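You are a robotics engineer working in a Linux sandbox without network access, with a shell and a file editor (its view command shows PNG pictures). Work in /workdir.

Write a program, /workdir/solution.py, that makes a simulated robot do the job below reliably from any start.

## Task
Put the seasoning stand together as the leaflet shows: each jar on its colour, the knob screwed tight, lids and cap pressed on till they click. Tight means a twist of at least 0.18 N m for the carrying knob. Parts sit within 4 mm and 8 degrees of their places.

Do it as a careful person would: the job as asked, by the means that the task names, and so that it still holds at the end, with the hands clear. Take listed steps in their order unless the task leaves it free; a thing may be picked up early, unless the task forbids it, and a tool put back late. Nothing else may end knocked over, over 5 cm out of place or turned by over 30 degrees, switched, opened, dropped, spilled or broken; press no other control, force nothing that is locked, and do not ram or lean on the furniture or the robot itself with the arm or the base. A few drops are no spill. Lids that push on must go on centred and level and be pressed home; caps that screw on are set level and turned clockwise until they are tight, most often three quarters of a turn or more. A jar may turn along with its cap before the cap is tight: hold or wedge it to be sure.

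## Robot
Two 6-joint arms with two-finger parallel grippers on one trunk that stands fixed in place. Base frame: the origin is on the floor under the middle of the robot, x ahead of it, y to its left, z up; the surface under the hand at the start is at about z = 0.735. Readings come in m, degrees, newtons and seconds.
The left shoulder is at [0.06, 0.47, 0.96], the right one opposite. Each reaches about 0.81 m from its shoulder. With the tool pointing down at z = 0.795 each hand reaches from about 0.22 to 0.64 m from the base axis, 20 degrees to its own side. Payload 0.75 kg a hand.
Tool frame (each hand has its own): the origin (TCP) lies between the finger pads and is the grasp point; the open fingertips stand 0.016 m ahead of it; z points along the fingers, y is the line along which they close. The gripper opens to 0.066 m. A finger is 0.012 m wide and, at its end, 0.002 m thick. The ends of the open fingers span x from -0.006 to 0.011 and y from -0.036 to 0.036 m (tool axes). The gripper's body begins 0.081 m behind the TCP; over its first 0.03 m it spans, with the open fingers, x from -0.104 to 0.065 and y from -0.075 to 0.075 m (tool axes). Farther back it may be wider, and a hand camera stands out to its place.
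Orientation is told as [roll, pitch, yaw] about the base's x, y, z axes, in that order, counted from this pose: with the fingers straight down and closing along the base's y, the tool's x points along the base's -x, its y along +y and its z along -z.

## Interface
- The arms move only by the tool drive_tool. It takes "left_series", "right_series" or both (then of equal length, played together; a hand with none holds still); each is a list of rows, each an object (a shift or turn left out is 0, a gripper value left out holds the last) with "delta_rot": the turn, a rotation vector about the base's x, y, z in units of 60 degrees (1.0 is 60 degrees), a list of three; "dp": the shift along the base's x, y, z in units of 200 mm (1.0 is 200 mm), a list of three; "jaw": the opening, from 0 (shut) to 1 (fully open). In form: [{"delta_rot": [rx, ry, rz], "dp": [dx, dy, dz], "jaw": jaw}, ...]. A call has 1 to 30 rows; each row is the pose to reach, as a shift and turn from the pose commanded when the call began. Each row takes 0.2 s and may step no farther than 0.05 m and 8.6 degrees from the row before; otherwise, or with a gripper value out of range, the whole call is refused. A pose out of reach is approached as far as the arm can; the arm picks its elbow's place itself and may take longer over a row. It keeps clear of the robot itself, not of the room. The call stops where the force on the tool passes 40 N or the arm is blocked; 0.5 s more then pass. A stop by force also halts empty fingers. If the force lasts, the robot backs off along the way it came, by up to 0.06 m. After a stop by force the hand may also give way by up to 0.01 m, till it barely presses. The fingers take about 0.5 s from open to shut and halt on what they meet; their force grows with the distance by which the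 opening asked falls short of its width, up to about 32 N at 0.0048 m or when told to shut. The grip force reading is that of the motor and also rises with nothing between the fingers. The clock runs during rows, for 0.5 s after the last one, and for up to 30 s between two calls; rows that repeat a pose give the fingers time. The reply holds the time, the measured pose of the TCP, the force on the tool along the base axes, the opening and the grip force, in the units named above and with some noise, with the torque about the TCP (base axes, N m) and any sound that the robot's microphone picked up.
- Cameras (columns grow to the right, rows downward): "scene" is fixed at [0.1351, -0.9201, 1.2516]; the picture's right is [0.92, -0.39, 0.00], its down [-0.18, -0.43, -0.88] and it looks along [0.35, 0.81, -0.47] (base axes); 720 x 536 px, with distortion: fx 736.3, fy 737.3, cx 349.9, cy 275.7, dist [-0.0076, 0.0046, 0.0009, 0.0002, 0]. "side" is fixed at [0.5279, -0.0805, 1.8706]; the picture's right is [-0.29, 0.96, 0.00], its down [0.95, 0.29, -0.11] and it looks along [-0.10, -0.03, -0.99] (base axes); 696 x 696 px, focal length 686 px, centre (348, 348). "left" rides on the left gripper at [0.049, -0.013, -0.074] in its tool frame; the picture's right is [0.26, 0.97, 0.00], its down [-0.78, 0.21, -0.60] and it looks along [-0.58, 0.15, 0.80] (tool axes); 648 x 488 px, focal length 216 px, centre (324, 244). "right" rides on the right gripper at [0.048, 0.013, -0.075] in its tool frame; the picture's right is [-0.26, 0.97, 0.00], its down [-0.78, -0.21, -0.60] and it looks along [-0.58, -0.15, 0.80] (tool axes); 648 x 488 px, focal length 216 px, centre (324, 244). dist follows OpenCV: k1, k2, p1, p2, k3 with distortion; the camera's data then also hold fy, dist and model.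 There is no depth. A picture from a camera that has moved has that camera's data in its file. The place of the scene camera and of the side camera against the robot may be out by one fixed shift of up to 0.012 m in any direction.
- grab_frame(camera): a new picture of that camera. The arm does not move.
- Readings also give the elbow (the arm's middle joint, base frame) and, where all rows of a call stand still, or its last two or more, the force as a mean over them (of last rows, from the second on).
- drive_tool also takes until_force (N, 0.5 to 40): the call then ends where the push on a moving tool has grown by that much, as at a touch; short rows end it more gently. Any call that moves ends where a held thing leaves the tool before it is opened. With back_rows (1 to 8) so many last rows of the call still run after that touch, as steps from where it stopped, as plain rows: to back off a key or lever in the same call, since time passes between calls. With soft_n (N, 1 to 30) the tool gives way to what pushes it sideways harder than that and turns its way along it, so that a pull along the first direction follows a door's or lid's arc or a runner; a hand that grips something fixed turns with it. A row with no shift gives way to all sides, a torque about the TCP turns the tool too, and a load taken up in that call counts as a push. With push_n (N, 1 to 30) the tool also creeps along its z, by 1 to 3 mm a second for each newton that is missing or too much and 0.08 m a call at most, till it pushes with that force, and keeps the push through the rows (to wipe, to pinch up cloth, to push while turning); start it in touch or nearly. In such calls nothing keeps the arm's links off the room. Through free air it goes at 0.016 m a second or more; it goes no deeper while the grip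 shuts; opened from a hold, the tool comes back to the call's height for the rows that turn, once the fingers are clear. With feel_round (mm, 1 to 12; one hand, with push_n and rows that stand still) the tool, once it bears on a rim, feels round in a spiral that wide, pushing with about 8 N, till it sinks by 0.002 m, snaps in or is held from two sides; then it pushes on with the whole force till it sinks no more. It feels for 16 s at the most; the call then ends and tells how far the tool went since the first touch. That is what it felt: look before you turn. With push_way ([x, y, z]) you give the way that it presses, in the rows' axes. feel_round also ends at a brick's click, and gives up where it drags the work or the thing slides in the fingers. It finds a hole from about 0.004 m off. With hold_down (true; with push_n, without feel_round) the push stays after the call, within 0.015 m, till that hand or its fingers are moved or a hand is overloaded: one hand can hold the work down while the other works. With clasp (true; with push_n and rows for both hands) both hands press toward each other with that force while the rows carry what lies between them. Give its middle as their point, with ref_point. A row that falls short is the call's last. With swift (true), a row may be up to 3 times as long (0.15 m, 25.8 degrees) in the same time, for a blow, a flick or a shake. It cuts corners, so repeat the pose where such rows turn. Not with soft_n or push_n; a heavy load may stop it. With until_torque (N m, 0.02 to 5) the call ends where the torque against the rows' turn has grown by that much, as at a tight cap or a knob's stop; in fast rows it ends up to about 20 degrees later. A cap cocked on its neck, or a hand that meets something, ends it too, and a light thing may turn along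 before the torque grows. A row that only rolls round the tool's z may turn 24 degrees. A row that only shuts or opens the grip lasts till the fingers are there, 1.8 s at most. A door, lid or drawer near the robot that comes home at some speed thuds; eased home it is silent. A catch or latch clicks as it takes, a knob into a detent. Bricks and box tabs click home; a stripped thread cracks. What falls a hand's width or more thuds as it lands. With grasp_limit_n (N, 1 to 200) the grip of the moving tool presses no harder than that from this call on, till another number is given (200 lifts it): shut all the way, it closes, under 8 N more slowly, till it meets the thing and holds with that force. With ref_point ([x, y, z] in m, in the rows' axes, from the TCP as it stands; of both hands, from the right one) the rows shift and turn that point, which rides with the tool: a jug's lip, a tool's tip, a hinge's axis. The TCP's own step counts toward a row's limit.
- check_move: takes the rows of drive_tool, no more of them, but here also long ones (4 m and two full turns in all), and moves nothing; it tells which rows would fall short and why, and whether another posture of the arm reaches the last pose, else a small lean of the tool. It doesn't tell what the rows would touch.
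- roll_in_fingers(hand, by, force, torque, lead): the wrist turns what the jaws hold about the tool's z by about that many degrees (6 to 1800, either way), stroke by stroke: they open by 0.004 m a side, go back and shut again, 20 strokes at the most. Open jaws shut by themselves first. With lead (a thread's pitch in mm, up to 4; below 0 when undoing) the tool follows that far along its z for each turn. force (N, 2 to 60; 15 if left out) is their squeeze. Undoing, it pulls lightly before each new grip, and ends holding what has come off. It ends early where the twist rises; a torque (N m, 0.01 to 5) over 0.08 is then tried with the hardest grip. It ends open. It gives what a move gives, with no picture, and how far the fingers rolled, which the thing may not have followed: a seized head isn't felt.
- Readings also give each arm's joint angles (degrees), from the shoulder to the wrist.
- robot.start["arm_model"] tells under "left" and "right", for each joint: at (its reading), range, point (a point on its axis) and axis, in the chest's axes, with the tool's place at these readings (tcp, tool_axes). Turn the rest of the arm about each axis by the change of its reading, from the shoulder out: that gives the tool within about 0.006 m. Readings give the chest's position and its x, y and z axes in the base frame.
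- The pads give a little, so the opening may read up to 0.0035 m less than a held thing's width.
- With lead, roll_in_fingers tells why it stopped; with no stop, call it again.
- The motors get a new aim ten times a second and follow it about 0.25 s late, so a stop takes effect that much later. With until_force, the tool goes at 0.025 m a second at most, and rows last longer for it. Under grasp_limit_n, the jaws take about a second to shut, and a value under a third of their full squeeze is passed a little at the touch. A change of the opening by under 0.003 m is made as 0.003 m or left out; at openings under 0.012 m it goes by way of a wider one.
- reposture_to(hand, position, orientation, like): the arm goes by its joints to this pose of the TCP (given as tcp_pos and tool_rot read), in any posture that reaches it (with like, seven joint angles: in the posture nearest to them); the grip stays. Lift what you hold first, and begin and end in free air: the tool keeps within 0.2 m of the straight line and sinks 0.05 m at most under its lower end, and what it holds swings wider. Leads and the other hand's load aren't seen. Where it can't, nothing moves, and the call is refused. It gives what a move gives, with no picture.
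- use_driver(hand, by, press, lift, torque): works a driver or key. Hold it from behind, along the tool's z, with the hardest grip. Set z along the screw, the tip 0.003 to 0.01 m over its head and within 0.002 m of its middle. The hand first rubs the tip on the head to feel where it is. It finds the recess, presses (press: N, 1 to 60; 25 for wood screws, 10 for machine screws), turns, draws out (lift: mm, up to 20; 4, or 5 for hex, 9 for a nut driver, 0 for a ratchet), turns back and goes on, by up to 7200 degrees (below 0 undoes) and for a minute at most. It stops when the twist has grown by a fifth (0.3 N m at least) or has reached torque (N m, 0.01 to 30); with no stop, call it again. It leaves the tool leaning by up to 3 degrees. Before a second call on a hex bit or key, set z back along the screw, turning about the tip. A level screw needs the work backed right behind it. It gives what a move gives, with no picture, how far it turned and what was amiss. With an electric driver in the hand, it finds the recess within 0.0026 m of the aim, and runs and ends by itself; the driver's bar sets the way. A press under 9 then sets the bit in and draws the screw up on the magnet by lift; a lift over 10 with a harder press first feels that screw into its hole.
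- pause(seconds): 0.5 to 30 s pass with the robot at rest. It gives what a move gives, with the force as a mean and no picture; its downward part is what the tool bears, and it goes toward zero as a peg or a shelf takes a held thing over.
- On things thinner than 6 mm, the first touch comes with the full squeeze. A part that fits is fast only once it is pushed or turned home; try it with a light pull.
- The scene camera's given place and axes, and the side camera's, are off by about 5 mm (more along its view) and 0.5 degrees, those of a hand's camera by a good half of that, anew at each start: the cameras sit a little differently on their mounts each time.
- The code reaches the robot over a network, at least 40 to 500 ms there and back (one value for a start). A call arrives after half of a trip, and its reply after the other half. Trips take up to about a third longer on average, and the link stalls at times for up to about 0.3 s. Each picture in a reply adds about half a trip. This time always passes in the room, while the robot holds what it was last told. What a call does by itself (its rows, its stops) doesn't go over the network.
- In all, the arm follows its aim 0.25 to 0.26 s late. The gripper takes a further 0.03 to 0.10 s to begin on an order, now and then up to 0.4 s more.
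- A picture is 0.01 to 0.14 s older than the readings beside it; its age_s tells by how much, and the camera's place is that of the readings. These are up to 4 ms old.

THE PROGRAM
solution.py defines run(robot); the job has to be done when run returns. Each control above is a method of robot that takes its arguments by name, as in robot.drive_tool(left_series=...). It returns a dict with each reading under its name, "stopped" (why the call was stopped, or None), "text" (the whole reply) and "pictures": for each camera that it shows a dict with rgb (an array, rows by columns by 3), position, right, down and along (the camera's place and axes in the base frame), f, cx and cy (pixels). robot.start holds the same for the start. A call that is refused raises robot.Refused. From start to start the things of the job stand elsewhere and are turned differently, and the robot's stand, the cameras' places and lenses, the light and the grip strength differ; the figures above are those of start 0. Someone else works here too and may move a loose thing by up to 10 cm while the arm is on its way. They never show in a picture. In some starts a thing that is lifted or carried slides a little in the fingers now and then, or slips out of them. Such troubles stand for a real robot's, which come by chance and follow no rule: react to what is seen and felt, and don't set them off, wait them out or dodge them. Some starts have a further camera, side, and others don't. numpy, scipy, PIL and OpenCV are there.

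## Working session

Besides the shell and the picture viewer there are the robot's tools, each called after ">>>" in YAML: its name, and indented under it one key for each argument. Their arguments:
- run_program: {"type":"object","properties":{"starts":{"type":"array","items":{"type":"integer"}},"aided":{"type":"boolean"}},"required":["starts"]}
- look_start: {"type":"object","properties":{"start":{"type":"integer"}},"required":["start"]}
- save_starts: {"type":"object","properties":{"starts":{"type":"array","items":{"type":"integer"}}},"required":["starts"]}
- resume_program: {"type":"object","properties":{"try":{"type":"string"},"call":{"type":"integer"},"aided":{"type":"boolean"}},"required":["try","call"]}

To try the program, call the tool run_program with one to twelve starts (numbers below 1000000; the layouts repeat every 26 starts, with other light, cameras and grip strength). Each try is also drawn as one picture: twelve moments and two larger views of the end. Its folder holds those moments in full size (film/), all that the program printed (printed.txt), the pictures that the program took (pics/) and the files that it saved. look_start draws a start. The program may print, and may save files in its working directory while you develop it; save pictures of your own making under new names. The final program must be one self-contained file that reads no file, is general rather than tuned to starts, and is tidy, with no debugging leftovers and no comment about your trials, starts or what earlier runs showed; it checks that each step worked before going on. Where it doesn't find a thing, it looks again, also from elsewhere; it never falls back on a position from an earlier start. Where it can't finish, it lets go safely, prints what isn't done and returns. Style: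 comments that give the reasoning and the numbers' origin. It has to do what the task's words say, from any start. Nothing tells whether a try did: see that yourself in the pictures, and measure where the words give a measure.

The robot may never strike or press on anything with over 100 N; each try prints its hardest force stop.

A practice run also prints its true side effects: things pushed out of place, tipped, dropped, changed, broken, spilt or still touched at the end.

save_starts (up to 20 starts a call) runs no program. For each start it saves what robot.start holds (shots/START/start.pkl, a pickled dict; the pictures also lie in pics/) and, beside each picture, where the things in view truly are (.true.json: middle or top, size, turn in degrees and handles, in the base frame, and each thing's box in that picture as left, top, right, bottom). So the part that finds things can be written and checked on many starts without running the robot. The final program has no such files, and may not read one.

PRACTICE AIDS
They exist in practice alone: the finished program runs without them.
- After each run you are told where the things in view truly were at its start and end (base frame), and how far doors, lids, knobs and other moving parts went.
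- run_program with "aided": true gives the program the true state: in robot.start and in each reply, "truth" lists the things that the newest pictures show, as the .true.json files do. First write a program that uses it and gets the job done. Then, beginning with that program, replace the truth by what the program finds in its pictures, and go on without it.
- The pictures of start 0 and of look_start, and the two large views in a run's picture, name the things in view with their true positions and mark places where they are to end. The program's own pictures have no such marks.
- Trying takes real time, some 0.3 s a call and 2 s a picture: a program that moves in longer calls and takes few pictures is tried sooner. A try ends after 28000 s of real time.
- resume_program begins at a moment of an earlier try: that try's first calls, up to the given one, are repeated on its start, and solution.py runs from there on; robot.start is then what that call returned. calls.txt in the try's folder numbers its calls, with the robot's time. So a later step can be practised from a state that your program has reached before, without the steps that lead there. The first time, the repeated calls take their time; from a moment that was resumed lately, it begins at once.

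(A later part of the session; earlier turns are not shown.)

```bash
cd /workdir; cat src/e_world.py src/f_plan.py
```

```text
# ---------------------------------------------------------------- what the robot knows

class Thing:
    """A part. Its pose is told in the base frame, or in the tool frame while a hand holds it."""

    def __init__(self, name, kind, slot):
        self.name, self.kind, self.slot = name, kind, slot
        self.place, self.holder, self.mouths = None, None, ()

    @property
    def pose(self):
        return self.holder.true_pose() @ self.place if self.holder else self.place

    @property
    def middle(self):
        return apply(self.pose, self.kind.middle)

    def seen(self):
        pose = self.pose
        return [(shape, pose) for shape in self.kind.seen]


class World:
    """One Kalman filter over both arms' errors and every part's pose, fed by the hand cameras.

    A part's error is a shift of its middle and a turn, along its own axes.
    """

    def __init__(self, robot):
        self.robot, self.rng = robot, np.random.default_rng(0)
        self.arms = [Arm(robot, side) for side in ("left", "right")]
        self.left, self.right = self.arms
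        size = len(Arm.DOUBT)
        self.left.slot, self.right.slot = np.arange(size), np.arange(size) + size
        self.cov, self.things = np.diag(np.tile(Arm.DOUBT ** 2, 2)), []
        self.bench, self.base, self.plate = self.add("bench", BENCH), self.add("base", BASE), self.add("plate", PLATE)
        self.stand = [self.base]  # what has been put together so far
        for arm in self.arms:
            self.seat_camera(arm, View(robot.start["pictures"][arm.side]))

    def add(self, name, kind):
        self.things.append(Thing(name, kind, np.arange(6) + len(self.cov)))
        self.cov = np.pad(self.cov, (0, 6))
        return self.things[-1]

    def other(self, arm):
        return self.left if arm is self.right else self.right

    def known(self):
        return [thing for thing in self.things if thing.place is not None]

    def seat_camera(self, arm, view):
        """The camera sits a few mm off its given place on the hand; the fingers in its picture tell where."""
        view.pose = arm.given_mount = inverse(forward(arm.side, arm.q)) @ view.pose
        fingers = [(finger_edges(arm.width), np.eye(4))]
        for shifts in (3.5 * MM, 1 * MM):
            found = fit(view, fingers, [], spread(shifts, 0.2 * DEG), view.eye, self.rng)
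            view.pose = inverse(found.motion) @ view.pose
        arm.mount = view.pose

    def put(self, thing, pose, cov, holder=None):
        """Start afresh with a pose in the base frame and its covariance along the base's axes."""
        thing.holder, thing.place = holder, inverse(holder.true_pose()) @ pose if holder else pose
        self.cov[thing.slot], self.cov[:, thing.slot] = 0, 0
        self.doubt(thing, cov)

    def doubt(self, thing, cov):
        axes = np.kron(np.eye(2), thing.pose[:3, :3])
        self.cov[np.ix_(thing.slot, thing.slot)] += axes.T @ cov @ axes

    def jostle(self, amount, angle=None):
        """The base lies loose on the mat: a touch may have slid or turned it, with all that is on it."""
        common = np.zeros((len(self.cov), 6))
        for thing in self.stand:
            common[thing.slot] = np.linalg.inv(self.rates(thing, self.base.middle)[:, thing.slot])
        self.cov += common @ spread([amount, amount, 0], [0, 0, angle or amount / 0.1]) @ common.T

    def rates(self, thing, pivot):
        """How the errors shift and turn a part about a pivot."""
        rates = np.zeros((6, len(self.cov)))
        rates[:, thing.slot] = carry(thing.middle, pivot) @ np.kron(np.eye(2), thing.pose[:3, :3])
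        if thing.holder:
            rates[:, thing.holder.slot] = thing.holder.true_rates(pivot)
        return rates

    def update(self, rates, weight, pull):
        """Take in a measurement of rates @ errors, given as its weight and its weighted value."""
        link = self.cov @ rates.T
        damp = np.linalg.inv(np.eye(len(weight)) + weight @ rates @ link)
        step = link @ damp @ pull
        self.cov = self.cov - link @ damp @ weight @ link.T
        self.cov = (self.cov + self.cov.T) / 2
        for arm in self.arms:
            arm.errors = arm.errors + step[arm.slot]
        for thing in self.known():
            thing.place = thing.place @ nudge(step[thing.slot], thing.kind.middle)

    def age(self, arm):
        """The part of the joints' errors that goes with the posture fades as the arm moves on."""
        kept = np.exp(-0.5 * (np.linalg.norm(arm.q - arm.looked_from) / (20 * DEG)) ** 2) * 0.99
        local = arm.slot[Arm.LOCAL]
        self.cov[local] *= kept
        self.cov[:, local] *= kept
        self.cov[local, local] += (1 - kept ** 2) * Arm.DOUBT[Arm.LOCAL] ** 2
        arm.errors[Arm.LOCAL] *= kept
        arm.looked_from = arm.q

    def picture(self, arm):
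        view = View(self.robot.grab_frame(camera=arm.side)["pictures"][arm.side])
        arm.refine(view.pose @ inverse(arm.given_mount), 0.02 * DEG)
        self.age(arm)
        view.arm, view.pose = arm, arm.true_pose() @ arm.mount
        view.fingers = [(hull, inverse(arm.mount)) for hull in finger_hulls(arm.width)]
        return view

    def covers(self, view, thing):
        """The camera's own fingers and the other parts, as far as they may stand in front of a part."""
        found = [(hull, view.pose @ pose) for hull, pose in view.fingers]
        way = thing.middle - view.eye
        for other in self.known():
            to = other.middle - view.eye
            aside = np.linalg.norm(to - way * np.clip(to @ way / (way @ way), 0, 1))
            if other is not thing and aside < other.kind.reach + thing.kind.reach:
                found += other.seen()
        return found

    def measure(self, view, thing, least=0.5):
        """Fit a part's edges in a picture and, if at least that share of them is there, take the fit in."""
        pivot = view.eye if thing is self.bench else thing.middle
        rates = self.rates(thing, pivot)
        rates[:, view.arm.slot] -= view.arm.true_rates(pivot)
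        floor = spread(0.15 * MM, 0.08 * DEG if thing.kind in (BENCH, BASE, PLATE) else 0.3 * DEG)
        found = fit(view, thing.seen(), self.covers(view, thing), 1.5 * rates @ self.cov @ rates.T + floor, pivot, self.rng)
        if found.share >= least:
            soften = np.linalg.inv(np.eye(6) + found.weight @ floor)
            self.update(rates, soften @ found.weight, soften @ found.pull)
            view.pose = view.arm.true_pose() @ view.arm.mount
        return found

    def look(self, arm, *things):
        """Take a picture, place the camera by the big flat things, and measure these parts. Gives the picture."""
        view = self.picture(arm)
        marks = [thing for thing in (self.base, self.plate, self.bench) if thing not in things and not thing.holder]
        view.fits = {thing: self.measure(view, thing) for thing in (*marks, *things)}
        return view


# ---------------------------------------------------------------- keeping clear and choosing grips

FAR = 30 * MM  # clearances are told up to this
GRIP_POINT = np.array([3, 0, 9]) * MM  # in the tool frame: the middle of the flat ends of the fingers


def distance_to(kind, pose, points):
    """How far points are from a part."""
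    local, found = apply(inverse(pose), points), np.full(len(points), 1.0)
    for shape, (low, high) in zip(kind.solid, kind.boxes):
        near = np.flatnonzero(((local > low - 2 * FAR) & (local < high + 2 * FAR)).all(1))
        if len(near):
            found[near] = np.minimum(found[near], shape.distance(local[near]))
    return found


def clearance(world, poses, balls, skip=()):
    """For each of a stack of poses, how far the balls that ride with it stay from the table and the parts."""
    points = apply(poses, balls[:, :3])
    flat = points.reshape(-1, 3)
    found = flat[:, 2] - TABLE_TOP
    low, high = flat.min(0) - 2 * FAR, flat.max(0) + 2 * FAR
    for thing in world.known():
        middle = thing.middle
        if thing not in skip and np.linalg.norm(middle - middle.clip(low, high)) < thing.kind.reach:
            found = np.minimum(found, distance_to(thing.kind, thing.pose, flat))
    return np.minimum((found.reshape(points.shape[:-1]) - balls[:, 3]).min(-1), FAR)


def load_balls(thing, place):
    points = apply(place, thing.kind.skin)
    return np.c_[points, np.zeros(len(points))]


def timed(side, corners, pace=30 * MM):
    """Rows along straight stretches between postures, starting and ending gently."""
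    fine = np.vstack([np.linspace(a, b, 25)[:-1] for a, b in zip(corners, corners[1:])] + [corners[-1]])
    poses = forward(side, fine)
    turns = Rotation.from_matrix(poses[1:, :3, :3] @ np.swapaxes(poses[:-1, :3, :3], 1, 2)).magnitude()
    # A row may turn by 8.6 degrees; 6.5 leaves room for the lead that friction takes.
    steps = np.maximum(np.linalg.norm(np.diff(poses[:, :3, 3], axis=0), axis=1) / pace, turns / (6.5 * DEG))
    run = np.r_[0, np.cumsum(steps + 1e-9)]
    count = int(np.ceil(run[-1] + 1.2))
    speeds = np.minimum(np.minimum(np.arange(count), np.arange(count)[::-1]) * 0.6 + 0.4, 1)
    marks = np.cumsum(speeds) / speeds.sum() * run[-1]
    return np.array([np.interp(marks, run, joint) for joint in fine.T]).T


def raised(arm, q, height):
    """A posture swung up about the shoulder till the tool is at that height; it never runs out of reach."""
    q = q.copy()
    for _ in range(3):
        position = arm.true_pose(q)[:3, 3]
        swung = max(height - position[2], 0) / np.linalg.norm((position - SHOULDERS[arm.side])[:2])
        q[1] -= swung
        q[4] = min(q[4] + swung * np.cos(q[3]), HIGHEST[4])
    return q


def route(world, arm, goal):
    """The corners of the lowest way to a posture that keeps the hand and its load clear of everything."""
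    balls = hand_balls(max(arm.width, arm.opening))
    if arm.held:
        balls = np.vstack([balls, load_balls(arm.held, arm.held.place)])
    ends = arm.true_pose(np.array([arm.q, goal]))
    tight, options = clearance(world, ends, balls, [arm.held]), []
    for rise in (None, 15, 40, 70, 100, 140, 180):
        corners = [arm.q, goal] if rise is None else [
            arm.q, *(raised(arm, q, ends[:, 2, 3].min() + rise * MM) for q in (arm.q, goal)), goal]
        poses = arm.true_pose(timed(arm.side, corners, 12 * MM))
        # The arm trails its aim by up to 15 mm on the way; near the ends it is slow and may come nearer.
        wanted = np.minimum(20 * MM, (tight + 0.25 * np.linalg.norm(poses[:, None, :3, 3] - ends[:, :3, 3], axis=2)).min(1))
        short = (wanted - clearance(world, poses, balls, [arm.held])).max()
        if short < 1.5 * MM:
            return corners
        options.append((short, rise or 0, corners))
    return min(options, key=lambda option: option[:2])[2]


def travel(world, arm, pose):
    """Go to a true pose through free air."""
    return arm.follow(timed(arm.side, route(world, arm, arm.joints_for(pose))))


def glide(arm, pose, pace=8 * MM, **options):
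    """Go to a true pose in a straight line."""
    start = arm.true_pose()
    step = difference(pose, start)
    count = int(max(np.linalg.norm(step[:3]) / pace, np.linalg.norm(step[3:]) / (4 * DEG))) + 1
    poses = np.array([nudge(step * k / count, start[:3, 3]) @ start for k in range(1, count + 1)])
    return arm.follow(arm.joints_for(poses), **options)


def miss_at(arm, pose, point):
    """How a point of the tool frame, and the tool's axes, are off from where a true pose would have them."""
    now = arm.true_pose()
    return np.r_[apply(pose, point) - apply(now, point), difference(pose, now)[3:]]


def inch(arm, pose, point, within, pace=6 * MM, **options):
    """One small move that brings a point of the tool frame to its place, as near as friction lets it.

    The three big joints move in jumps, so they stay put where the wrist can make up for them.
    """
    scale, now = np.r_[np.ones(3) * within, [1.0 * DEG] * 3], arm.true_pose()
    miss = miss_at(arm, pose, point) / scale
    rates = carry(now[:3, 3], apply(now, point)) @ jacobian(arm.side, arm.q) / scale[:, None]
    choices = []
    for used in itertools.product((0, 1), repeat=3):
        free = np.r_[used, 1, 1, 1]
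        step = np.linalg.lstsq(rates * free, miss, rcond=1e-6)[0] * free
        if (np.abs(step) >= LEAST_STEP * free)[:3].all():
            choices.append((((miss - rates @ step) ** 2).sum() + ((rates * LANDING * free) ** 2).sum(), used, step))
    step = min(choices)[2]
    count = int(max(np.linalg.norm(miss[:3] * scale[:3]) / pace, np.abs(step).max() / (3 * DEG))) + 1
    return arm.follow([arm.q + step * k / count for k in range(1, count + 1)], **options)


def settle(arm, pose, point=GRIP_POINT, within=1.2 * MM, tries=6, **options):
    """Creep up on a pose till a point of the tool frame is within so much (x, y, z) of its place."""
    for left in range(tries, -1, -1):
        miss = miss_at(arm, pose, point)
        if (np.abs(miss[:3]) < within).all() and np.linalg.norm(miss[3:]) < 1.6 * DEG:
            return True
        if not left or inch(arm, pose, point, within, **options):
            return False
```

```bash
cd /workdir; cat src/g_grip.py src/h_hand.py src/i_screw.py
```

```text
# ---------------------------------------------------------------- choosing grips
# Neither arm reaches everything, and parts may lie on their side. So a part may have to be set down
# on the way, and taken again differently or by the other hand.

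# The tool's pose in the part's frame, the width between the fingers, and what speaks against it.
Grip = namedtuple("Grip", "pose width cost")
SPINS = frame(rot_z(np.arange(24) * 15 * DEG))
BACK_OFF = 45 * MM  # along the fingers, to come free of a part
HOVER = 10 * MM


class Spot:
    """Where a part is let go: a pose on another thing, and the mouths (thing, point) that its foot passes on the way."""

    def __init__(self, on, offset, mouths=()):
        self.on, self.offset, self.mouths = on, offset, mouths

    @property
    def pose(self):
        return self.on.pose @ self.offset

    @property
    def lift(self):
        """How far the part has to rise to be free."""
        return max([apply(on.pose, point)[2] - self.pose[2, 3] for on, point in self.mouths], default=15 * MM) + HOVER


def grips_of(kind, places, pitches=range(-70, 71, 7)):
    """Grips at (point, bearing of the pitch, width, cost), at each pitch at which the hand clears the part."""
    found = []
    for point, bearing, width, cost in places:
        for pitch in pitches:
            pose = pointing(np.array(point) * MM, bearing * DEG, pitch * DEG) @ shift(*-GRIP_POINT)
            balls = hand_balls((width + 6) * MM)
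            if (distance_to(kind, np.eye(4), apply(pose, balls[:, :3])) - balls[:, 3]).min() > 0.5 * MM:
                found.append(Grip(pose, width * MM, cost + (pitch / 90) ** 2))
    return found


def on_axis(*places):
    return [((0, 0, height), 0, width, cost) for height, width, cost in places]


GRIPS = {
    SPACER: grips_of(SPACER, on_axis((19, 22, 0))),
    KNOB: grips_of(KNOB, on_axis((79, 33.6, 0), (50, 15.6, 0.2)), range(-90, 91, 10)),
    JAR: grips_of(JAR, on_axis((58, 50, 0), (42, 50, 0.1), (65, 50, 0.3))),
    LID: grips_of(LID, on_axis((19.5, 14.2, 0))),
    POT: grips_of(POT, on_axis((55, 25.5, 0), (66, 22.7, 0.3))),
    CAP: grips_of(CAP, on_axis((12.5, 30, 0))),
    SPOON: grips_of(SPOON, [((0, 0, 61), bearing, 12, 0) for bearing in range(0, 360, 15)]),
    # The plate is taken between a jar's hole and its end: from that far out it can be turned finely on the stud.
    PLATE: grips_of(PLATE, [((x, y, 4), bearing, 42.5, 0) for x in (-35, 35) for y in (-103.7, 103.7)
                            for bearing in (0, 180)], range(-45, 46, 5)),
}


def spins_of(kind):
    return SPINS[:1] if kind in (PLATE, SPOON) else SPINS


def squared(kind, pose):
    """A round part's pose, spun about its axis so that one of its grips closes level."""
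    if kind in (PLATE, SPOON):
        return pose
    axis = pose[:3, 2]
    across = unit(np.cross(axis, UP if abs(axis[2]) < 0.995 else [1, 0, 0]))
    return frame(np.array([np.cross(across, axis), across, axis]).T, pose[:3, 3])


def posture_costs(arm, tools, lift):
    """What speaks against the arm taking each pose, lifting from it and backing off: infinite if it can't."""
    q = arm.joints_for(np.stack([tools, shift(0, 0, lift) @ tools, tools @ shift(0, 0, -BACK_OFF)]))
    room, bend = leeway(q).min(0), (q[..., 2] - CRANK).min(0).clip(DEG)
    tilt = np.arccos(-tools[..., 2, 2].clip(-1, 1))
    # A nearly straight elbow magnifies the motors' tremor.
    cost = ((tilt / (60 * DEG)) ** 2 + (22 * DEG / bend) ** 2 + 0.3 * (q[0, ..., 5] / (90 * DEG)) ** 2
            + 0.3 * (q[0, ..., 3] / (45 * DEG)) ** 2 + np.exp(-room.clip(0) / (4 * DEG)))
    return np.where(room > 0, cost, np.inf)


def crowding(world, thing, tools, width, spot):
    """What the neighbours have against each tool pose, and the opening that suits it best."""
    stations = tools[:, None] @ frame(pos=np.outer([0, 0.25, 0.6, 1], [0, 0, -BACK_OFF]))
    lifted = frame(pos=np.outer([0.4, 1], [0, 0, spot.lift])) @ tools[:, None]
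    loaded = clearance(world, lifted, hand_balls(width), [thing]).min(1)
    costs, openings = [], np.minimum(width + np.array([16, 9]) * MM, FULLY_OPEN)
    for opening, narrow in zip(openings, (0, 0.25)):
        room = np.minimum(clearance(world, stations, hand_balls(opening), [thing]).min(1), loaded)
        costs.append(np.where(room > 1 * MM, narrow + (4.5 * MM / room.clip(1 * MM)) ** 2, np.inf))
    return np.min(costs, 0), openings[np.argmin(costs, 0)]


def best_hold(world, thing, arm, grip, spot):
    """The cost of a grip at a spot, with the tool's pose in the part's frame and the opening."""
    poses = spins_of(thing.kind) @ grip.pose
    costs = posture_costs(arm, spot.pose @ poses, spot.lift)
    order = [k for k in np.argsort(costs) if np.isfinite(costs[k])]
    best = np.inf, poses[0], FULLY_OPEN
    for batch in (order[:3], order[3:9], order[9:]):
        if batch and costs[batch[0]] < best[0] - 0.2:
            more, openings = crowding(world, thing, spot.pose @ poses[batch], grip.width, spot)
            k = np.argmin(costs[batch] + more)
            best = min(best, (costs[batch[k]] + more[k], poses[batch[k]], openings[k]), key=lambda hold: hold[0])
    return best


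def plan_move(world, thing, goal, stops, barred=()):
    """The cheapest chain of up to three moves to the goal, by way of the spots that stops() lists.

    Gives the first move (arm, grip, opening, where to) and the chain's cost. The neighbours are costly to
    check, so that is done only for the chain that seems best, till the best is one that has been checked.
    """
    choices = [(arm, grip) for arm in world.arms for grip in GRIPS[thing.kind]]
    tools = spins_of(thing.kind) @ np.array([grip.pose for grip in GRIPS[thing.kind]])[:, None]
    own = np.array([grip.cost + 1.5 + 3 * barred.count((arm, id(grip))) for arm, grip in choices])
    spots, holds = [Spot(thing, inverse(thing.pose) @ squared(thing.kind, thing.pose), thing.mouths), goal], {}
    costs = np.zeros((0, len(choices)))
    for lap in range(2):
        costs = np.vstack([costs] + [np.concatenate([posture_costs(arm, spot.pose @ tools, spot.lift).min(1)
                                                     for arm in world.arms]) for spot in spots[len(costs):]])
        while True:
            edges = (costs[:, None] + costs[None] + own).min(2)
            np.fill_diagonal(edges, 0)
            chains = edges[0][:, None] + edges + edges[:, 1]
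            a, b = np.unravel_index(chains.argmin(), chains.shape)
            chain = list(dict.fromkeys([0, a, b, 1]))
            moves = [(i, j, np.argmin(costs[i] + costs[j] + own)) for i, j in zip(chain, chain[1:])]
            unchecked = [(k, g) for i, j, g in moves for k in (i, j) if (k, g) not in holds]
            if not unchecked or not np.isfinite(chains[a, b]):
                break
            for k, g in unchecked:
                holds[k, g] = best_hold(world, thing, *choices[g], spots[k])
                costs[k, g] = holds[k, g][0]
        if chains[a, b] < 4.5 or lap:
            break
        spots += stops()
    if not np.isfinite(chains[a, b]):
        return None
    (_, j, g), (arm, grip) = moves[0], choices[moves[0][2]]
    return Move(arm, grip, inverse(thing.pose) @ spots[0].pose @ holds[0, g][1], holds[0, g][2], spots[j], chains[a, b])


Move = namedtuple("Move", "arm grip tool opening to cost")


def parking_spots(world, thing):
    """Free places on the bare table between the robot and the mat."""
    found = []
    ways = [np.eye(3)]
    if thing.pose[2, 2] < 0.5:
        ways += [rot_z(bearing * DEG) @ rot_y(np.arccos(thing.pose[2, 2])) for bearing in range(0, 360, 45)]
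    for x, y, rot in itertools.product((0.29, 0.335), np.arange(-0.24, 0.25, 0.06), ways):
        points = apply(frame(rot), thing.kind.skin - thing.kind.middle)
        pose = frame(rot, [x, y, TABLE_TOP - points[:, 2].min()]) @ shift(*-thing.kind.middle)
        others = [other for other in world.known() if other is not thing]
        if min(distance_to(other.kind, other.pose, apply(pose, thing.kind.skin)).min() for other in others) > 20 * MM:
            found.append(Spot(world.bench, inverse(world.bench.pose) @ squared(thing.kind, pose)))
    return found


# ---------------------------------------------------------------- taking and setting down

class Missed(Exception):
    """A part isn't where it was thought to be, or didn't go where it should."""


def free_move(world, arm, pose):
    if travel(world, arm, pose):
        raise Missed(f"the {arm.side} hand met something on its way")


def rest(world, arm):
    """Out of the other hand's way, high over the arm's own end of the table."""
    pose = pointing([0.27, world.bench.pose[1, 3] + np.sign(SHOULDERS[arm.side][1]) * 0.38, 0.99], 0, 0)
    if np.linalg.norm(difference(pose, arm.true_pose())[:3]) > 30 * MM:
        free_move(world, arm, pose)


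def pivot_doubt(thing, amount):
    """A held part swings most easily about the line along which the fingers close."""
    tool = thing.holder.true_pose()
    rates = carry(apply(tool, GRIP_POINT), thing.middle)
    return rates @ spread([amount, amount / 3, amount], np.array([1, 3, 1]) * DEG * amount / MM, tool[:3, :3]) @ rates.T


def check(world, arm, thing, *others):
    """Look at a part, which has to be about where it is expected."""
    if arm.held is thing and arm.width < arm.held_width - 4 * MM:
        raise Missed(f"the {thing.name} slipped out of the fingers")
    view = world.look(arm, *others, thing)
    if view.fits[thing].share < 0.5:
        world.doubt(thing, pivot_doubt(thing, 2.5 * MM) if thing.holder else spread(2.5 * MM, 3 * DEG))
        if world.measure(view, thing).share < 0.5:
            raise Missed(f"the {thing.name} isn't seen where it was")
    return view


def take(world, thing, move, lift=None):
    """Come up to a part along the fingers, looking on the way, grip it and lift it free."""
    arm = move.arm

    def tool(back=0.0):
        return thing.pose @ move.tool @ shift(0, 0, -back)

    rest(world, world.other(arm))
    arm.opening = move.opening
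    free_move(world, arm, tool(BACK_OFF))
    for back in (22 * MM, 0):
        check(world, arm, thing)
        glide(arm, tool(back))
    check(world, arm, thing)
    settle(arm, tool())
    lift = Spot(thing, np.eye(4), thing.mouths).lift if lift is None else lift
    arm.grip(0)
    if abs(arm.width - move.grip.width) > 6 * MM:
        raise Missed(f"the fingers didn't close on the {thing.name} as they should")
    # The fingers have pushed the part to their middle.
    pose = arm.true_pose()
    aside = apply(inverse(pose) @ tool(), GRIP_POINT)[1]
    world.put(thing, frame(pos=-aside * pose[:3, 1]) @ thing.pose, spread(0.8 * MM, 1 * DEG), arm)
    arm.held, arm.held_width, thing.mouths = thing, arm.width, ()
    if thing in world.stand:
        world.stand.remove(thing)
    if lift:
        glide(arm, shift(0, 0, lift) @ pose)
    world.doubt(thing, pivot_doubt(thing, 1 * MM))
    check(world, arm, thing)


class Carry:
    """A part in a hand on its way to a spot."""

    def __init__(self, world, thing, move):
        self.world, self.thing, self.arm, self.spot = world, thing, move.arm, move.to
        _, hold, self.opening = best_hold(world, thing, self.arm, Grip(inverse(thing.place), move.grip.width, 0), self.spot)
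        self.spin = hold @ thing.place

    def tool(self, foot):
        """The tool's pose that has the part square to its spot, with its foot at a point."""
        return frame((self.spot.pose @ self.spin)[:3, :3], foot) @ inverse(self.thing.place)

    def look(self, shaken=0.15 * MM):
        self.world.doubt(self.thing, pivot_doubt(self.thing, shaken))
        self.world.jostle(shaken / 2)
        return check(self.world, self.arm, self.thing, *{self.spot.on} - {self.world.bench, self.world.base})

    def settle(self, foot, within, **options):
        return settle(self.arm, self.tool(foot), self.thing.place[:3, 3], np.array([within, within, 1.3 * MM]), **options)

    def sink(self, foot):
        """A small step down, with as few of the big joints as will do."""
        inch(self.arm, self.tool(foot), self.thing.place[:3, 3], np.array([0.5, 0.5, 1.5]) * MM, 2.5 * MM, touching=True)

    def approach(self):
        free_move(self.world, self.arm, self.tool(self.spot.pose[:3, 3] + self.spot.lift * UP))
        self.look(1 * MM)

    def enter(self, on, point):
        """Bring the foot into a mouth. The arm is too coarse to be sure of that, so it pecks till it is in."""
        def off():
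            return self.thing.pose[:3, 3] - apply(on.pose, point)

        for attempt in range(12):
            aside = 0.1 * MM * attempt * rot_z(2.4 * attempt)[0]
            n0 = self.world.robot.n
            for _ in range(3):
                self.settle(apply(on.pose, point) + aside + 2.5 * MM * UP, 0.6 * MM, tries=4)
                if attempt and _ == 0 and np.linalg.norm((off() - aside)[:2]) < 0.7 * MM:
                    break
                self.look()
                if np.linalg.norm((off() - aside)[:2]) < 0.8 * MM:
                    break
            before = off() / MM
            self.sink(apply(on.pose, point) + aside - 4 * MM * UP)
            mid = off() / MM
            if -2.5 * MM < off()[2] < -0.5 * MM:
                self.sink(apply(on.pose, point) + aside - 5.5 * MM * UP)
            self.look(0.7 * MM)
            print('   peck', attempt, self.world.robot.n, self.world.robot.n - n0, before, mid, off() / MM, np.arcsin(self.thing.pose[:2, 2]) / DEG)
            if off()[2] < -2 * MM:
                return
            glide(self.arm, self.tool(apply(on.pose, point) + 3.5 * MM * UP), touching=True)
        raise Missed(f"the {self.thing.name} doesn't go in")

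    def lower(self, foot=None):
        glide(self.arm, self.tool(self.spot.pose[:3, 3] if foot is None else foot), pace=6 * MM, touching=True)

    def let_go(self, fall=0.0):
        arm, thing = self.arm, self.thing
        pose = shift(0, 0, -fall) @ thing.pose
        arm.grip(self.opening)
        self.world.put(thing, pose, spread(1 * MM, 1.5 * DEG))
        self.world.jostle(0.5 * MM)
        arm.held, thing.mouths = None, self.spot.mouths
        glide(arm, arm.true_pose() @ shift(0, 0, -BACK_OFF))
        check(self.world, arm, thing)


# ---------------------------------------------------------------- screwing the knob

LEAD = 1 * MM  # an M6 thread
TWIST = 0.25  # N m: safely over the 0.18 that is asked


class Wrench:
    """A hand that turns the knob stroke by stroke. It can't reach there upright, so it swings round the stud."""
    OPENING = 47 * MM

    def __init__(self, world, knob):
        self.world, self.knob = world, knob
        self.home = world.base.pose[:2, 3]
        spins, options = np.arange(-180, 180, 10) * DEG, []
        for arm, grip in itertools.product(world.arms, GRIPS[KNOB]):
            if grip.width > 30 * MM and abs(grip.pose[2, 2]) > 0.7:
                tools = shift(*self.home, MAT_TOP + PLATE_TOP * MM) @ frame(rot_z(spins)) @ grip.pose
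                costs = posture_costs(arm, tools, 5 * MM)
                for first, count in itertools.product(range(len(spins)), range(5, 17)):
                    worst = np.take(costs, range(first, first + count), mode="wrap").max()
                    options.append((worst + 16 / count, spins[first], (count - 1) * 10 * DEG, arm, grip))
        _, self.low, span, self.arm, self.grip = min(options, key=lambda option: option[0])
        self.high = self.low + span

    def tool(self, angle):
        """The hand draws the base back toward where it lay, or it would creep away over the strokes."""
        stud = self.world.base.pose[:2, 3]
        return frame(rot_z(angle), [*stud + np.clip(self.home - stud, -1 * MM, 1 * MM), self.knob.pose[2, 3]]) @ self.grip.pose

    def sweep(self, start, end, step, press=0.0, **options):
        angles = np.linspace(start, end, int(abs(end - start) / step) + 2)[1:]
        poses = shift(0, 0, -press) @ np.array([self.tool(angle) for angle in angles])
        return self.arm.follow(self.arm.joints_for(poses), **options)

    def angle(self):
        spin, middle = (self.arm.true_pose() @ inverse(self.grip.pose))[:3, :3], (self.low + self.high) / 2
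        return middle + wrap(np.arctan2(spin[1, 0], spin[0, 0]) - middle)

    def stroke(self):
        """Grip, turn clockwise, let go and look. Gives whether the twist rose."""
        world, arm, knob = self.world, self.arm, self.knob
        if self.angle() < self.high - 5 * DEG:
            self.sweep(self.angle(), self.high, 6 * DEG)
        settle(arm, self.tool(self.high), tries=3)
        arm.grip(0)
        # The loose base turns along from 0.3 N m on. So the last turns are slow, and press it onto the mat.
        late = knob.pose[2, 3] - MAT_TOP < (PLATE_TOP + 2) * MM
        stopped = self.sweep(self.high, self.low, (3 if late else 6) * DEG, (7 if late else 1) * MM,
                             touching=True, until_torque=TWIST)
        print('   stroke', world.robot.n, 'went %d' % ((self.high - self.angle()) / DEG), 'Mz', arm.reply[arm.side + '_moment'][2], arm.force, end=' ')
        sunk = LEAD * (self.high - self.angle()) / (2 * np.pi)
        arm.grip(self.OPENING)
        knob.place = shift(0, 0, -sunk) @ knob.place
        world.doubt(knob, spread(0.15 * MM, 0.1 * DEG))
        world.doubt(world.plate, spread(0.1 * MM, [0, 0, 0.2 * DEG]))
        world.jostle(2 * MM if stopped else 1 * MM, 4 * DEG if stopped else 0.6 * DEG)
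        check(world, arm, knob)
        print(rel(world, knob), '|', rel(world, world.plate)[-8:], '|', rel(world, world.base))
        return bool(stopped) and "torque" in stopped


def screw(world, knob):
    """Turn the knob down till the twist rises at the very start of a stroke, just as it did in the one before."""
    wrench, was_tight = Wrench(world, knob), False
    arm = wrench.arm
    rest(world, world.other(arm))
    arm.opening = wrench.OPENING
    free_move(world, arm, wrench.tool(wrench.high) @ shift(0, 0, -BACK_OFF))
    check(world, arm, knob)
    glide(arm, wrench.tool(wrench.high))
    for _ in range(int(10 * 2 * np.pi / (wrench.high - wrench.low))):  # six turns should do
        tight = wrench.stroke()
        if tight and was_tight and wrench.high - wrench.angle() < 25 * DEG:
            glide(arm, arm.true_pose() @ shift(0, 0, -BACK_OFF))
            return
        was_tight = tight
    raise Missed("the knob doesn't get tight")
```

```bash
cd /workdir; cat zdev.py xlib.py x3.py x5.py dev.py ed.py mont.py an8.py lib0.py t2.py; ls runs
```

```text
# ================= development harness =================
import pickle,time,os,traceback
np.set_printoptions(linewidth=200,suppress=True,precision=1)
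SC=np.r_[[MM]*3,[DEG]*3]
class Rec:
    def __init__(s,robot): s.r=robot; s.start=robot.start; s.Refused=robot.Refused; s.n=0; s.log=[]; s.truth=robot.start.get('truth'); s.t0=time.time()
    def __getattr__(s,k):
        if k.startswith('__'): raise AttributeError(k)
        def call(**kw):
            out=getattr(s.r,k)(**kw); s.n+=1
            if out.get('truth'): s.truth=out['truth']
            s.log.append((s.n,k,kw,{a:b for a,b in out.items() if a!='pictures'}))
            if out.get('stopped'): print('   [%d] STOP'%s.n,out['stopped'])
            for l in out.get('text','').split('\n'):
                if k!='grab_frame' and not any(l.startswith(p) for p in ('t:','left_','right_','chest','left joints','right joints','stopped','stops so far')) and l.strip(): print('   [%d] >'%s.n,l[:300])
            return out
        return call
def overlay(W,view,things,k=1.5):
    im=cv2.resize(view.rgb[...,::-1],None,fx=k,fy=k,interpolation=cv2.INTER_CUBIC)
    for t,col in zip(things,[(255,255,0),(255,0,255),(0,255,255),(0,0,255),(0,255,0)]*9):
        P,T=visible_edges(view,t.seen(),W.covers(view,t),spacing=5)
        for u in (view.project(P)+0.5)*k-0.5: cv2.circle(im,(int(u[0]*16),int(u[1]*16)),13,col,-1,cv2.LINE_AA,4)
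    return im
def snap(W,view,tag=''):
    im=overlay(W,view,list(view.fits)); cv2.putText(im,'%d %s '%(W.robot.n,tag)+' '.join('%s %.2f'%(t.name,f.share) for t,f in view.fits.items()),(5,22),0,0.7,(255,255,255),2)
    cv2.imwrite('s%04d.jpg'%W.robot.n,im[:560],[1,88])
def save(W,name):
    r=W.robot
    for o in [W]+W.arms: o.robot=None
    pickle.dump((r.n,dict(cov=W.cov,stand=[t.name for t in W.stand]),[{k:(v.name if isinstance(v,Thing) else v) for k,v in a.__dict__.items()} for a in W.arms],[{k:(v.side if isinstance(v,Arm) else v.name if isinstance(v,Thing) else [(o.name,p) for o,p in v] if k=='mouths' else v) for k,v in t.__dict__.items() if k!='kind'} for t in W.things]),open(name+'.state','wb'))
    for o in [W]+W.arms: o.robot=r
    print('== saved',name,'at call',r.n)
KINDS=dict(bench=BENCH,base=BASE,plate=PLATE,spacer=SPACER,knob=KNOB,sugar=JAR,chilli=JAR,pickle=JAR,peanut=JAR,lid=LID,pot=POT,cap=CAP,spoon=SPOON)
def restore(robot,path):
    n,w,arms,things=pickle.load(open(path,'rb')); W=World.__new__(World); W.__dict__.update(w); W.robot=robot; robot.n=n; W.rng=np.random.default_rng(0); W.arms=[]; W.things=[]
    for d in arms: a=Arm.__new__(Arm); a.__dict__.update(d); a.robot=robot; W.arms.append(a)
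    W.left,W.right=W.arms
    for d in things: t=Thing.__new__(Thing); t.__dict__.update(d); t.kind=KINDS[t.name.split()[0]]; t.holder=t.holder and getattr(W,t.holder); W.things.append(t)
    W.bench,W.base,W.plate=W.things[:3]; W.stand=[named(W,n) for n in W.stand]
    for t in W.things: t.mouths=[(named(W,o),p) for o,p in t.mouths]
    for a in W.arms: a.held=a.held and named(W,a.held)
    return W
def named(W,n): return next(t for t in W.things if t.name==n)
def from_truth(W,T):
    pl=next(t for t in T if 'plate' in t['name'])['centre']
    W.put(W.bench,shift(pl[0]-0.1129,pl[1]-0.2847,MAT_TOP),spread([2*MM,2*MM,0],[0,0,0.3*DEG])); W.put(W.base,W.bench.pose,spread([2*MM,2*MM,0],[0,0,0.3*DEG])); cnt={}
    for t in sorted(T,key=lambda t:-t['centre'][1]):
        n=next(k for k in KINDS if k in t['name'] and k!='base'); kind=KINDS[n]
        if n in('lid','spoon'): cnt[n]=cnt.get(n,0)+1; n+=' %d'%cnt[n]
        th=W.plate if n=='plate' else W.add(n,kind); c=np.array(t['centre'])
        W.put(th,shift(c[0],c[1],t['foot_top_z'][0]) if t['tilt']<5 else frame(rot_z((t['yaw']+90)*DEG)@rot_y(t['tilt']*DEG),c)@shift(0,0,-kind.height/2),spread([2*MM,2*MM,0.4*MM],[0.3*DEG,0.3*DEG,0.3*DEG if kind is PLATE else 0]) if t['tilt']<5 else spread(2*MM,3*DEG))
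def tell(W,n):
    for t in W.robot.truth:
        if n in t['name']: print('    truth',t['name'],np.array(t['centre'])/MM,'tilt',t['tilt'],'yaw',t['yaw'])
_look=World.look
def _look2(W,a,*th):
    v=_look(W,a,*th); snap(W,v); return v
World.look=_look2
def inhand(t):
    p=t.place; return 'foot %s axis %s'%(p[:3,3]/MM,np.arcsin(p[:3,2])/DEG)
def rel(W,t):
    p=inverse(W.base.pose if t is not W.base else W.bench.pose)@t.pose; return '%s foot %s tilt %s'%(t.name,p[:3,3]/MM,np.arcsin(p[:2,2])/DEG)+(' yaw %.1f'%(np.arctan2(p[1,0],p[0,0])/DEG) if t.kind in (PLATE,SPOON,BASE) else '')
def desc(t,m):
    if m is None: return 'NONE'
    T=t.pose@m.tool; q=m.arm.joints_for(T); gp=apply(m.grip.pose,GRIP_POINT)
    return '%s: %s at%s pitch %d q%s op %d cost %.1f to %s z%.1f'%(t.name,m.arm.side,(gp/MM).round(),round(np.arcsin(-m.grip.pose[2,0])/DEG),(q/DEG).round(),m.opening/MM,m.cost,(m.to.pose[:3,3]/MM).round(),m.to.pose[2,2])
def run(robot):
    R=Rec(robot)
    try: main(R)
    except Exception: print(traceback.format_exc())
    pickle.dump(R.log,open('log.pkl','wb')); print('calls',R.n,'real',round(time.time()-R.t0),'cpu',round(time.process_time()))
def mm(*v): return np.array(v,float)*MM
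def job(W,t,goal,fall=0,release=True,stops=None):
    m=plan_move(W,t,goal,stops or (lambda:parking_spots(W,t))); print(W.robot.n,desc(t,m))
    take(W,t,m); print('  held',W.robot.n,inhand(t),m.arm.width)
    c=Carry(W,t,m); c.approach()
    if release or m.to is not goal:
        for on,p in m.to.mouths: c.enter(on,p)
        c.lower(); c.let_go(fall if m.to is goal else 0); print('  done',W.robot.n,rel(W,t),'|',rel(W,W.base))
        if m.to is goal: W.stand.append(t)
    return c if m.to is goal else job(W,t,goal,fall,release,stops)
def begin(R):
    W=World(R); from_truth(W,R.truth); B=W.bench
    for a,sg in ((W.left,-1),(W.right,1)):
        rest(W,W.other(a))
        for p,b in (([0.40,B.pose[1,3]-sg*0.08,0.96],40),([0.40,B.pose[1,3]-sg*0.2,0.93],10)): travel(W,a,pointing(p,sg*b*DEG,5*DEG)); W.look(a)
    return W
def through(W,at,fall): return Spot(W.base,shift(*mm(*at,FLOOR+fall)),[(W.plate,mm(*at,5)),(W.base,mm(*at,BASE_TOP))])
def main(R):
    W=begin(R); B=W.base
    stud=[(B,mm(0,0,STUD_TOP))]
    job(W,named(W,'spacer'),Spot(B,shift(*mm(0,0,BASE_TOP+2)),stud),2*MM)
    job(W,named(W,'plate'),Spot(B,shift(*mm(0,0,PLATE_FOOT)),stud))
    save(W,'plate')
    t=named(W,'knob'); c=job(W,t,Spot(B,shift(*mm(0,0,PLATE_TOP)),stud),release=False); a=c.arm
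    c.enter(*stud[0]); c.lower(apply(B.pose,mm(0,0,59.5))); c.look(0.7*MM); print(rel(W,t),a.force)
    save(W,'knob')
    T0=inverse(t.place)
    def at(ang,z): return B.pose@shift(0,0,z)@frame(rot_z(ang))@c.spin@T0
    def sweep(a0,a1,z0,z1,**kw):
        n=int(abs(a1-a0)/(6*DEG))+1
        return a.follow(a.joints_for(np.array([at(u,z) for u,z in zip(np.linspace(a0,a1,n+1)[1:],np.linspace(z0,z1,n+1)[1:])])),**kw)
    S=40*DEG; ang=0
    for k in range(8):
        z=(inverse(B.pose)@t.pose)[2,3]
        st=sweep(ang,-S,z,z-0.5*MM,touching=True,until_torque=0.25); m=a.reply[a.side+'_moment']
        c.look(0.5*MM); print(k,R.n,rel(W,t),'M',m,'F',a.force,'|',rel(W,W.plate),'|',rel(W,B))
        pose=t.pose; ang=wrap(turn_of((inverse(at(0,0))@a.true_pose())[:3,:3])@T0[:3,:3].T[:,2]); z=(inverse(B.pose)@pose)[2,3]
        a.grip(0.046); W.put(t,pose,spread(0.5*MM,0.5*DEG)); a.held=None
        if st: break
        sweep(ang,S,z,z); ang=S; settle(a,at(S,z),within=1.0*MM,tries=3)
        a.grip(0); W.put(t,t.pose@frame(rot_z(0)),spread(0.5*MM,0.5*DEG),a); a.held=t
    if a.held: a.grip(0.046); W.put(t,t.pose,spread(0.5*MM,0.5*DEG)); a.held=None
    glide(a,a.true_pose()@shift(0,0,-BACK_OFF)); W.jostle(MM); W.doubt(W.plate,spread(0.3*MM,[0,0,1*DEG])); check(W,a,t); print(rel(W,t),'|',rel(W,W.plate),'|',rel(W,B)); print(a.play/[DEG,1])
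    save(W,'screwed')
def main(R):
    W=restore(R,'/workdir/runs/012_start1/first.state'); B=W.base; t=named(W,'knob'); W.stand.append(t); a=W.right
    W.jostle(2*MM,4*DEG); W.look(a,t)
    glide(a,a.true_pose()@shift(0,0,-BACK_OFF))
    screw(W,t); save(W,'knob')
    for n in ('peanut','pickle','chilli','sugar'):
        job(W,named(W,n),through(W,WELLS[n],4),4*MM)
    save(W,'jars')
import pickle,sys,glob
for f in sorted(glob.glob('/workdir/src/[a-y]_*.py')): exec(compile(open(f).read(),f,'exec'))
np.set_printoptions(linewidth=200,suppress=True,precision=2)
def sub(p,*pairs):
    p='/workdir/'+p; s=open(p).read()
    for a,b in zip(pairs[::2],pairs[1::2]):
        assert a in s,(p,a)
        s=s.replace(a,b)
    open(p,'w').write(s)
def between(p,a,b,new):
    p='/workdir/'+p; s=open(p).read(); i=s.index(a); j=s.index(b,i) if b else len(s)
    open(p,'w').write(s[:i]+new+s[j:])
import sys,glob,cv2,numpy as np
d=sorted(glob.glob('/workdir/runs/'+sys.argv[1]+'*'))[-1]; fs=sorted(glob.glob(d+'/s*.jpg'))
sel=eval(sys.argv[2]) if len(sys.argv)>2 else None
if isinstance(sel,slice): fs=fs[sel]
elif isinstance(sel,tuple): fs=[f for f in fs if sel[0]<=int(f[-8:-4])<=sel[1]]
elif sel: fs=[f for f in fs if int(f[-8:-4]) in sel]
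n=int(sys.argv[3]) if len(sys.argv)>3 else 3
ims=[cv2.imread(f) for f in fs]; print(len(ims)); ims+=[0*ims[0]]*(-len(ims)%n)
M=np.vstack([np.hstack(ims[i:i+n]) for i in range(0,len(ims),n)]); k=min(1,1800/M.shape[1],1800/M.shape[0])
cv2.imwrite('/workdir/v/a.png',cv2.resize(M,None,fx=k,fy=k,interpolation=cv2.INTER_AREA))
from dev import *
import lib0
def chain(runs,side,s):
    L={}
    for run in runs: L.update({l[0]:l for l in pickle.load(open(f'/workdir/runs/{run}/log.pkl','rb'))})
    class R: start=lib0.load(s)
    a=Arm(R,side); cmd=forward(side,a.q); out=[]
    for n,k,kw,o in [L[n] for n in sorted(L)]:
        if k=='drive_tool' and side+'_series' in kw:
            rows=kw[side+'_series']; q0=a.q; c0=backward(side,cmd); r=rows[-1]
            a.read(o); new=frame(turn(np.array(r['delta_rot'])*60*DEG)@cmd[:3,:3],cmd[:3,3]+np.array(r['dp'])*0.2)
            out.append((n,len(rows),q0,a.q,c0,backward(side,new),a.force,o['stopped'],forward(side,a.q)[:3,3])); cmd=forward(side,a.q) if o['stopped'] else new
    return out
if __name__=='__main__':
    runs,side,s=sys.argv[1].split(','),sys.argv[2],int(sys.argv[3]); lo,hi=map(int,sys.argv[4:6]); np.set_printoptions(precision=1)
    for n,k,q0,q1,c0,c1,f,st,p in chain(runs,side,s):
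        if lo<=n<=hi: print('%3d %2d dcmd'%(n,k),(c1-c0)[:3]/DEG,'dq',(q1-q0)[:3]/DEG,'lag',(c1-q1)/DEG,f.round(),p/MM)
import pickle, cv2, numpy as np, json,glob
def load(s): return pickle.load(open(f'/workdir/shots/{s}/start.pkl','rb'))
def truth(s):
    T={}
    for f in glob.glob(f'/workdir/shots/{s}/pics/*.true.json'):
        for t in json.load(open(f))['things']:
            T[(t['name'],tuple(t['centre']))]=t
    return [T[k] for k in sorted(T)]
def proj(p,X):
    d=np.asarray(X,float)-p['position']
    x=d@p['right'];y=d@p['down'];z=d@p['along']
    x=x/z;y=y/z
    if 'dist' in p:
        k1,k2,p1,p2,k3=p['dist'];r=x*x+y*y;g=1+k1*r+k2*r*r+k3*r**3
        x,y=x*g+2*p1*x*y+p2*(r+2*x*x),y*g+p1*(r+2*y*y)+2*p2*x*y
    return np.stack([p['f']*x+p['cx'],p.get('fy',p['f'])*y+p['cy']],-1)
def ortho(p,z,x0=0.25,x1=0.8,y0=-0.6,y1=0.6,res=0.001):
    xs=np.arange(x1,x0,-res);ys=np.arange(y1,y0,-res)
    X=np.stack(list(np.meshgrid(xs,ys,indexing='ij'))+[np.full((len(xs),len(ys)),z)],-1)
    uv=proj(p,X).astype(np.float32)
    return cv2.remap(np.ascontiguousarray(p['rgb'][...,::-1]),uv[...,0],uv[...,1],cv2.INTER_CUBIC)
from dev import *
exec(open('zdev.py').read())
import lib0,time
def world(s):
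    class R: start=lib0.load(s); n=0
    W=World(R); from_truth(W,lib0.truth(s)); return W
def mm(*v): return np.array(v,float)*MM
if __name__=='__main__':
  for s in map(int,sys.argv[1:]):
    W=world(s); t=W.plate; B=W.base; goal=Spot(B,shift(0,0,.0495),[(B,mm(0,0,STUD_TOP))])
    print(s,desc(t,plan_move(W,t,goal,lambda:[])))
    if s==13:
      for g in GRIPS[PLATE]:
        c=[posture_costs(W.left,(sp.pose@g.pose)[None],sp.lift)[0] for sp in (Spot(t,np.eye(4)),goal)]
        if np.isfinite(c).all(): print((apply(g.pose,GRIP_POINT)/MM).round(),round(np.arctan2(g.pose[1,2],g.pose[0,2])/DEG),round(np.arccos(-g.pose[2,2])/DEG),np.array(c),[best_hold(W,t,W.left,g,sp)[0] for sp in (Spot(t,np.eye(4)),goal)])
      for p in (20,30,40): print(p,[(W.left.joints_for(sp.pose@pointing(mm(-35,103.7,4),0,p*DEG)@shift(*-GRIP_POINT))/DEG).round() for sp in (Spot(t,np.eye(4)),goal)])
004_start0
005_start0
005_start20
005_start8
006_start0
007_start8
008_start1
008_start8
009_start1
009_start20
009_start8
010_start1
010_start25
010_start9
011_start1
011_start25
011_start9
012_start1
013_start1
```

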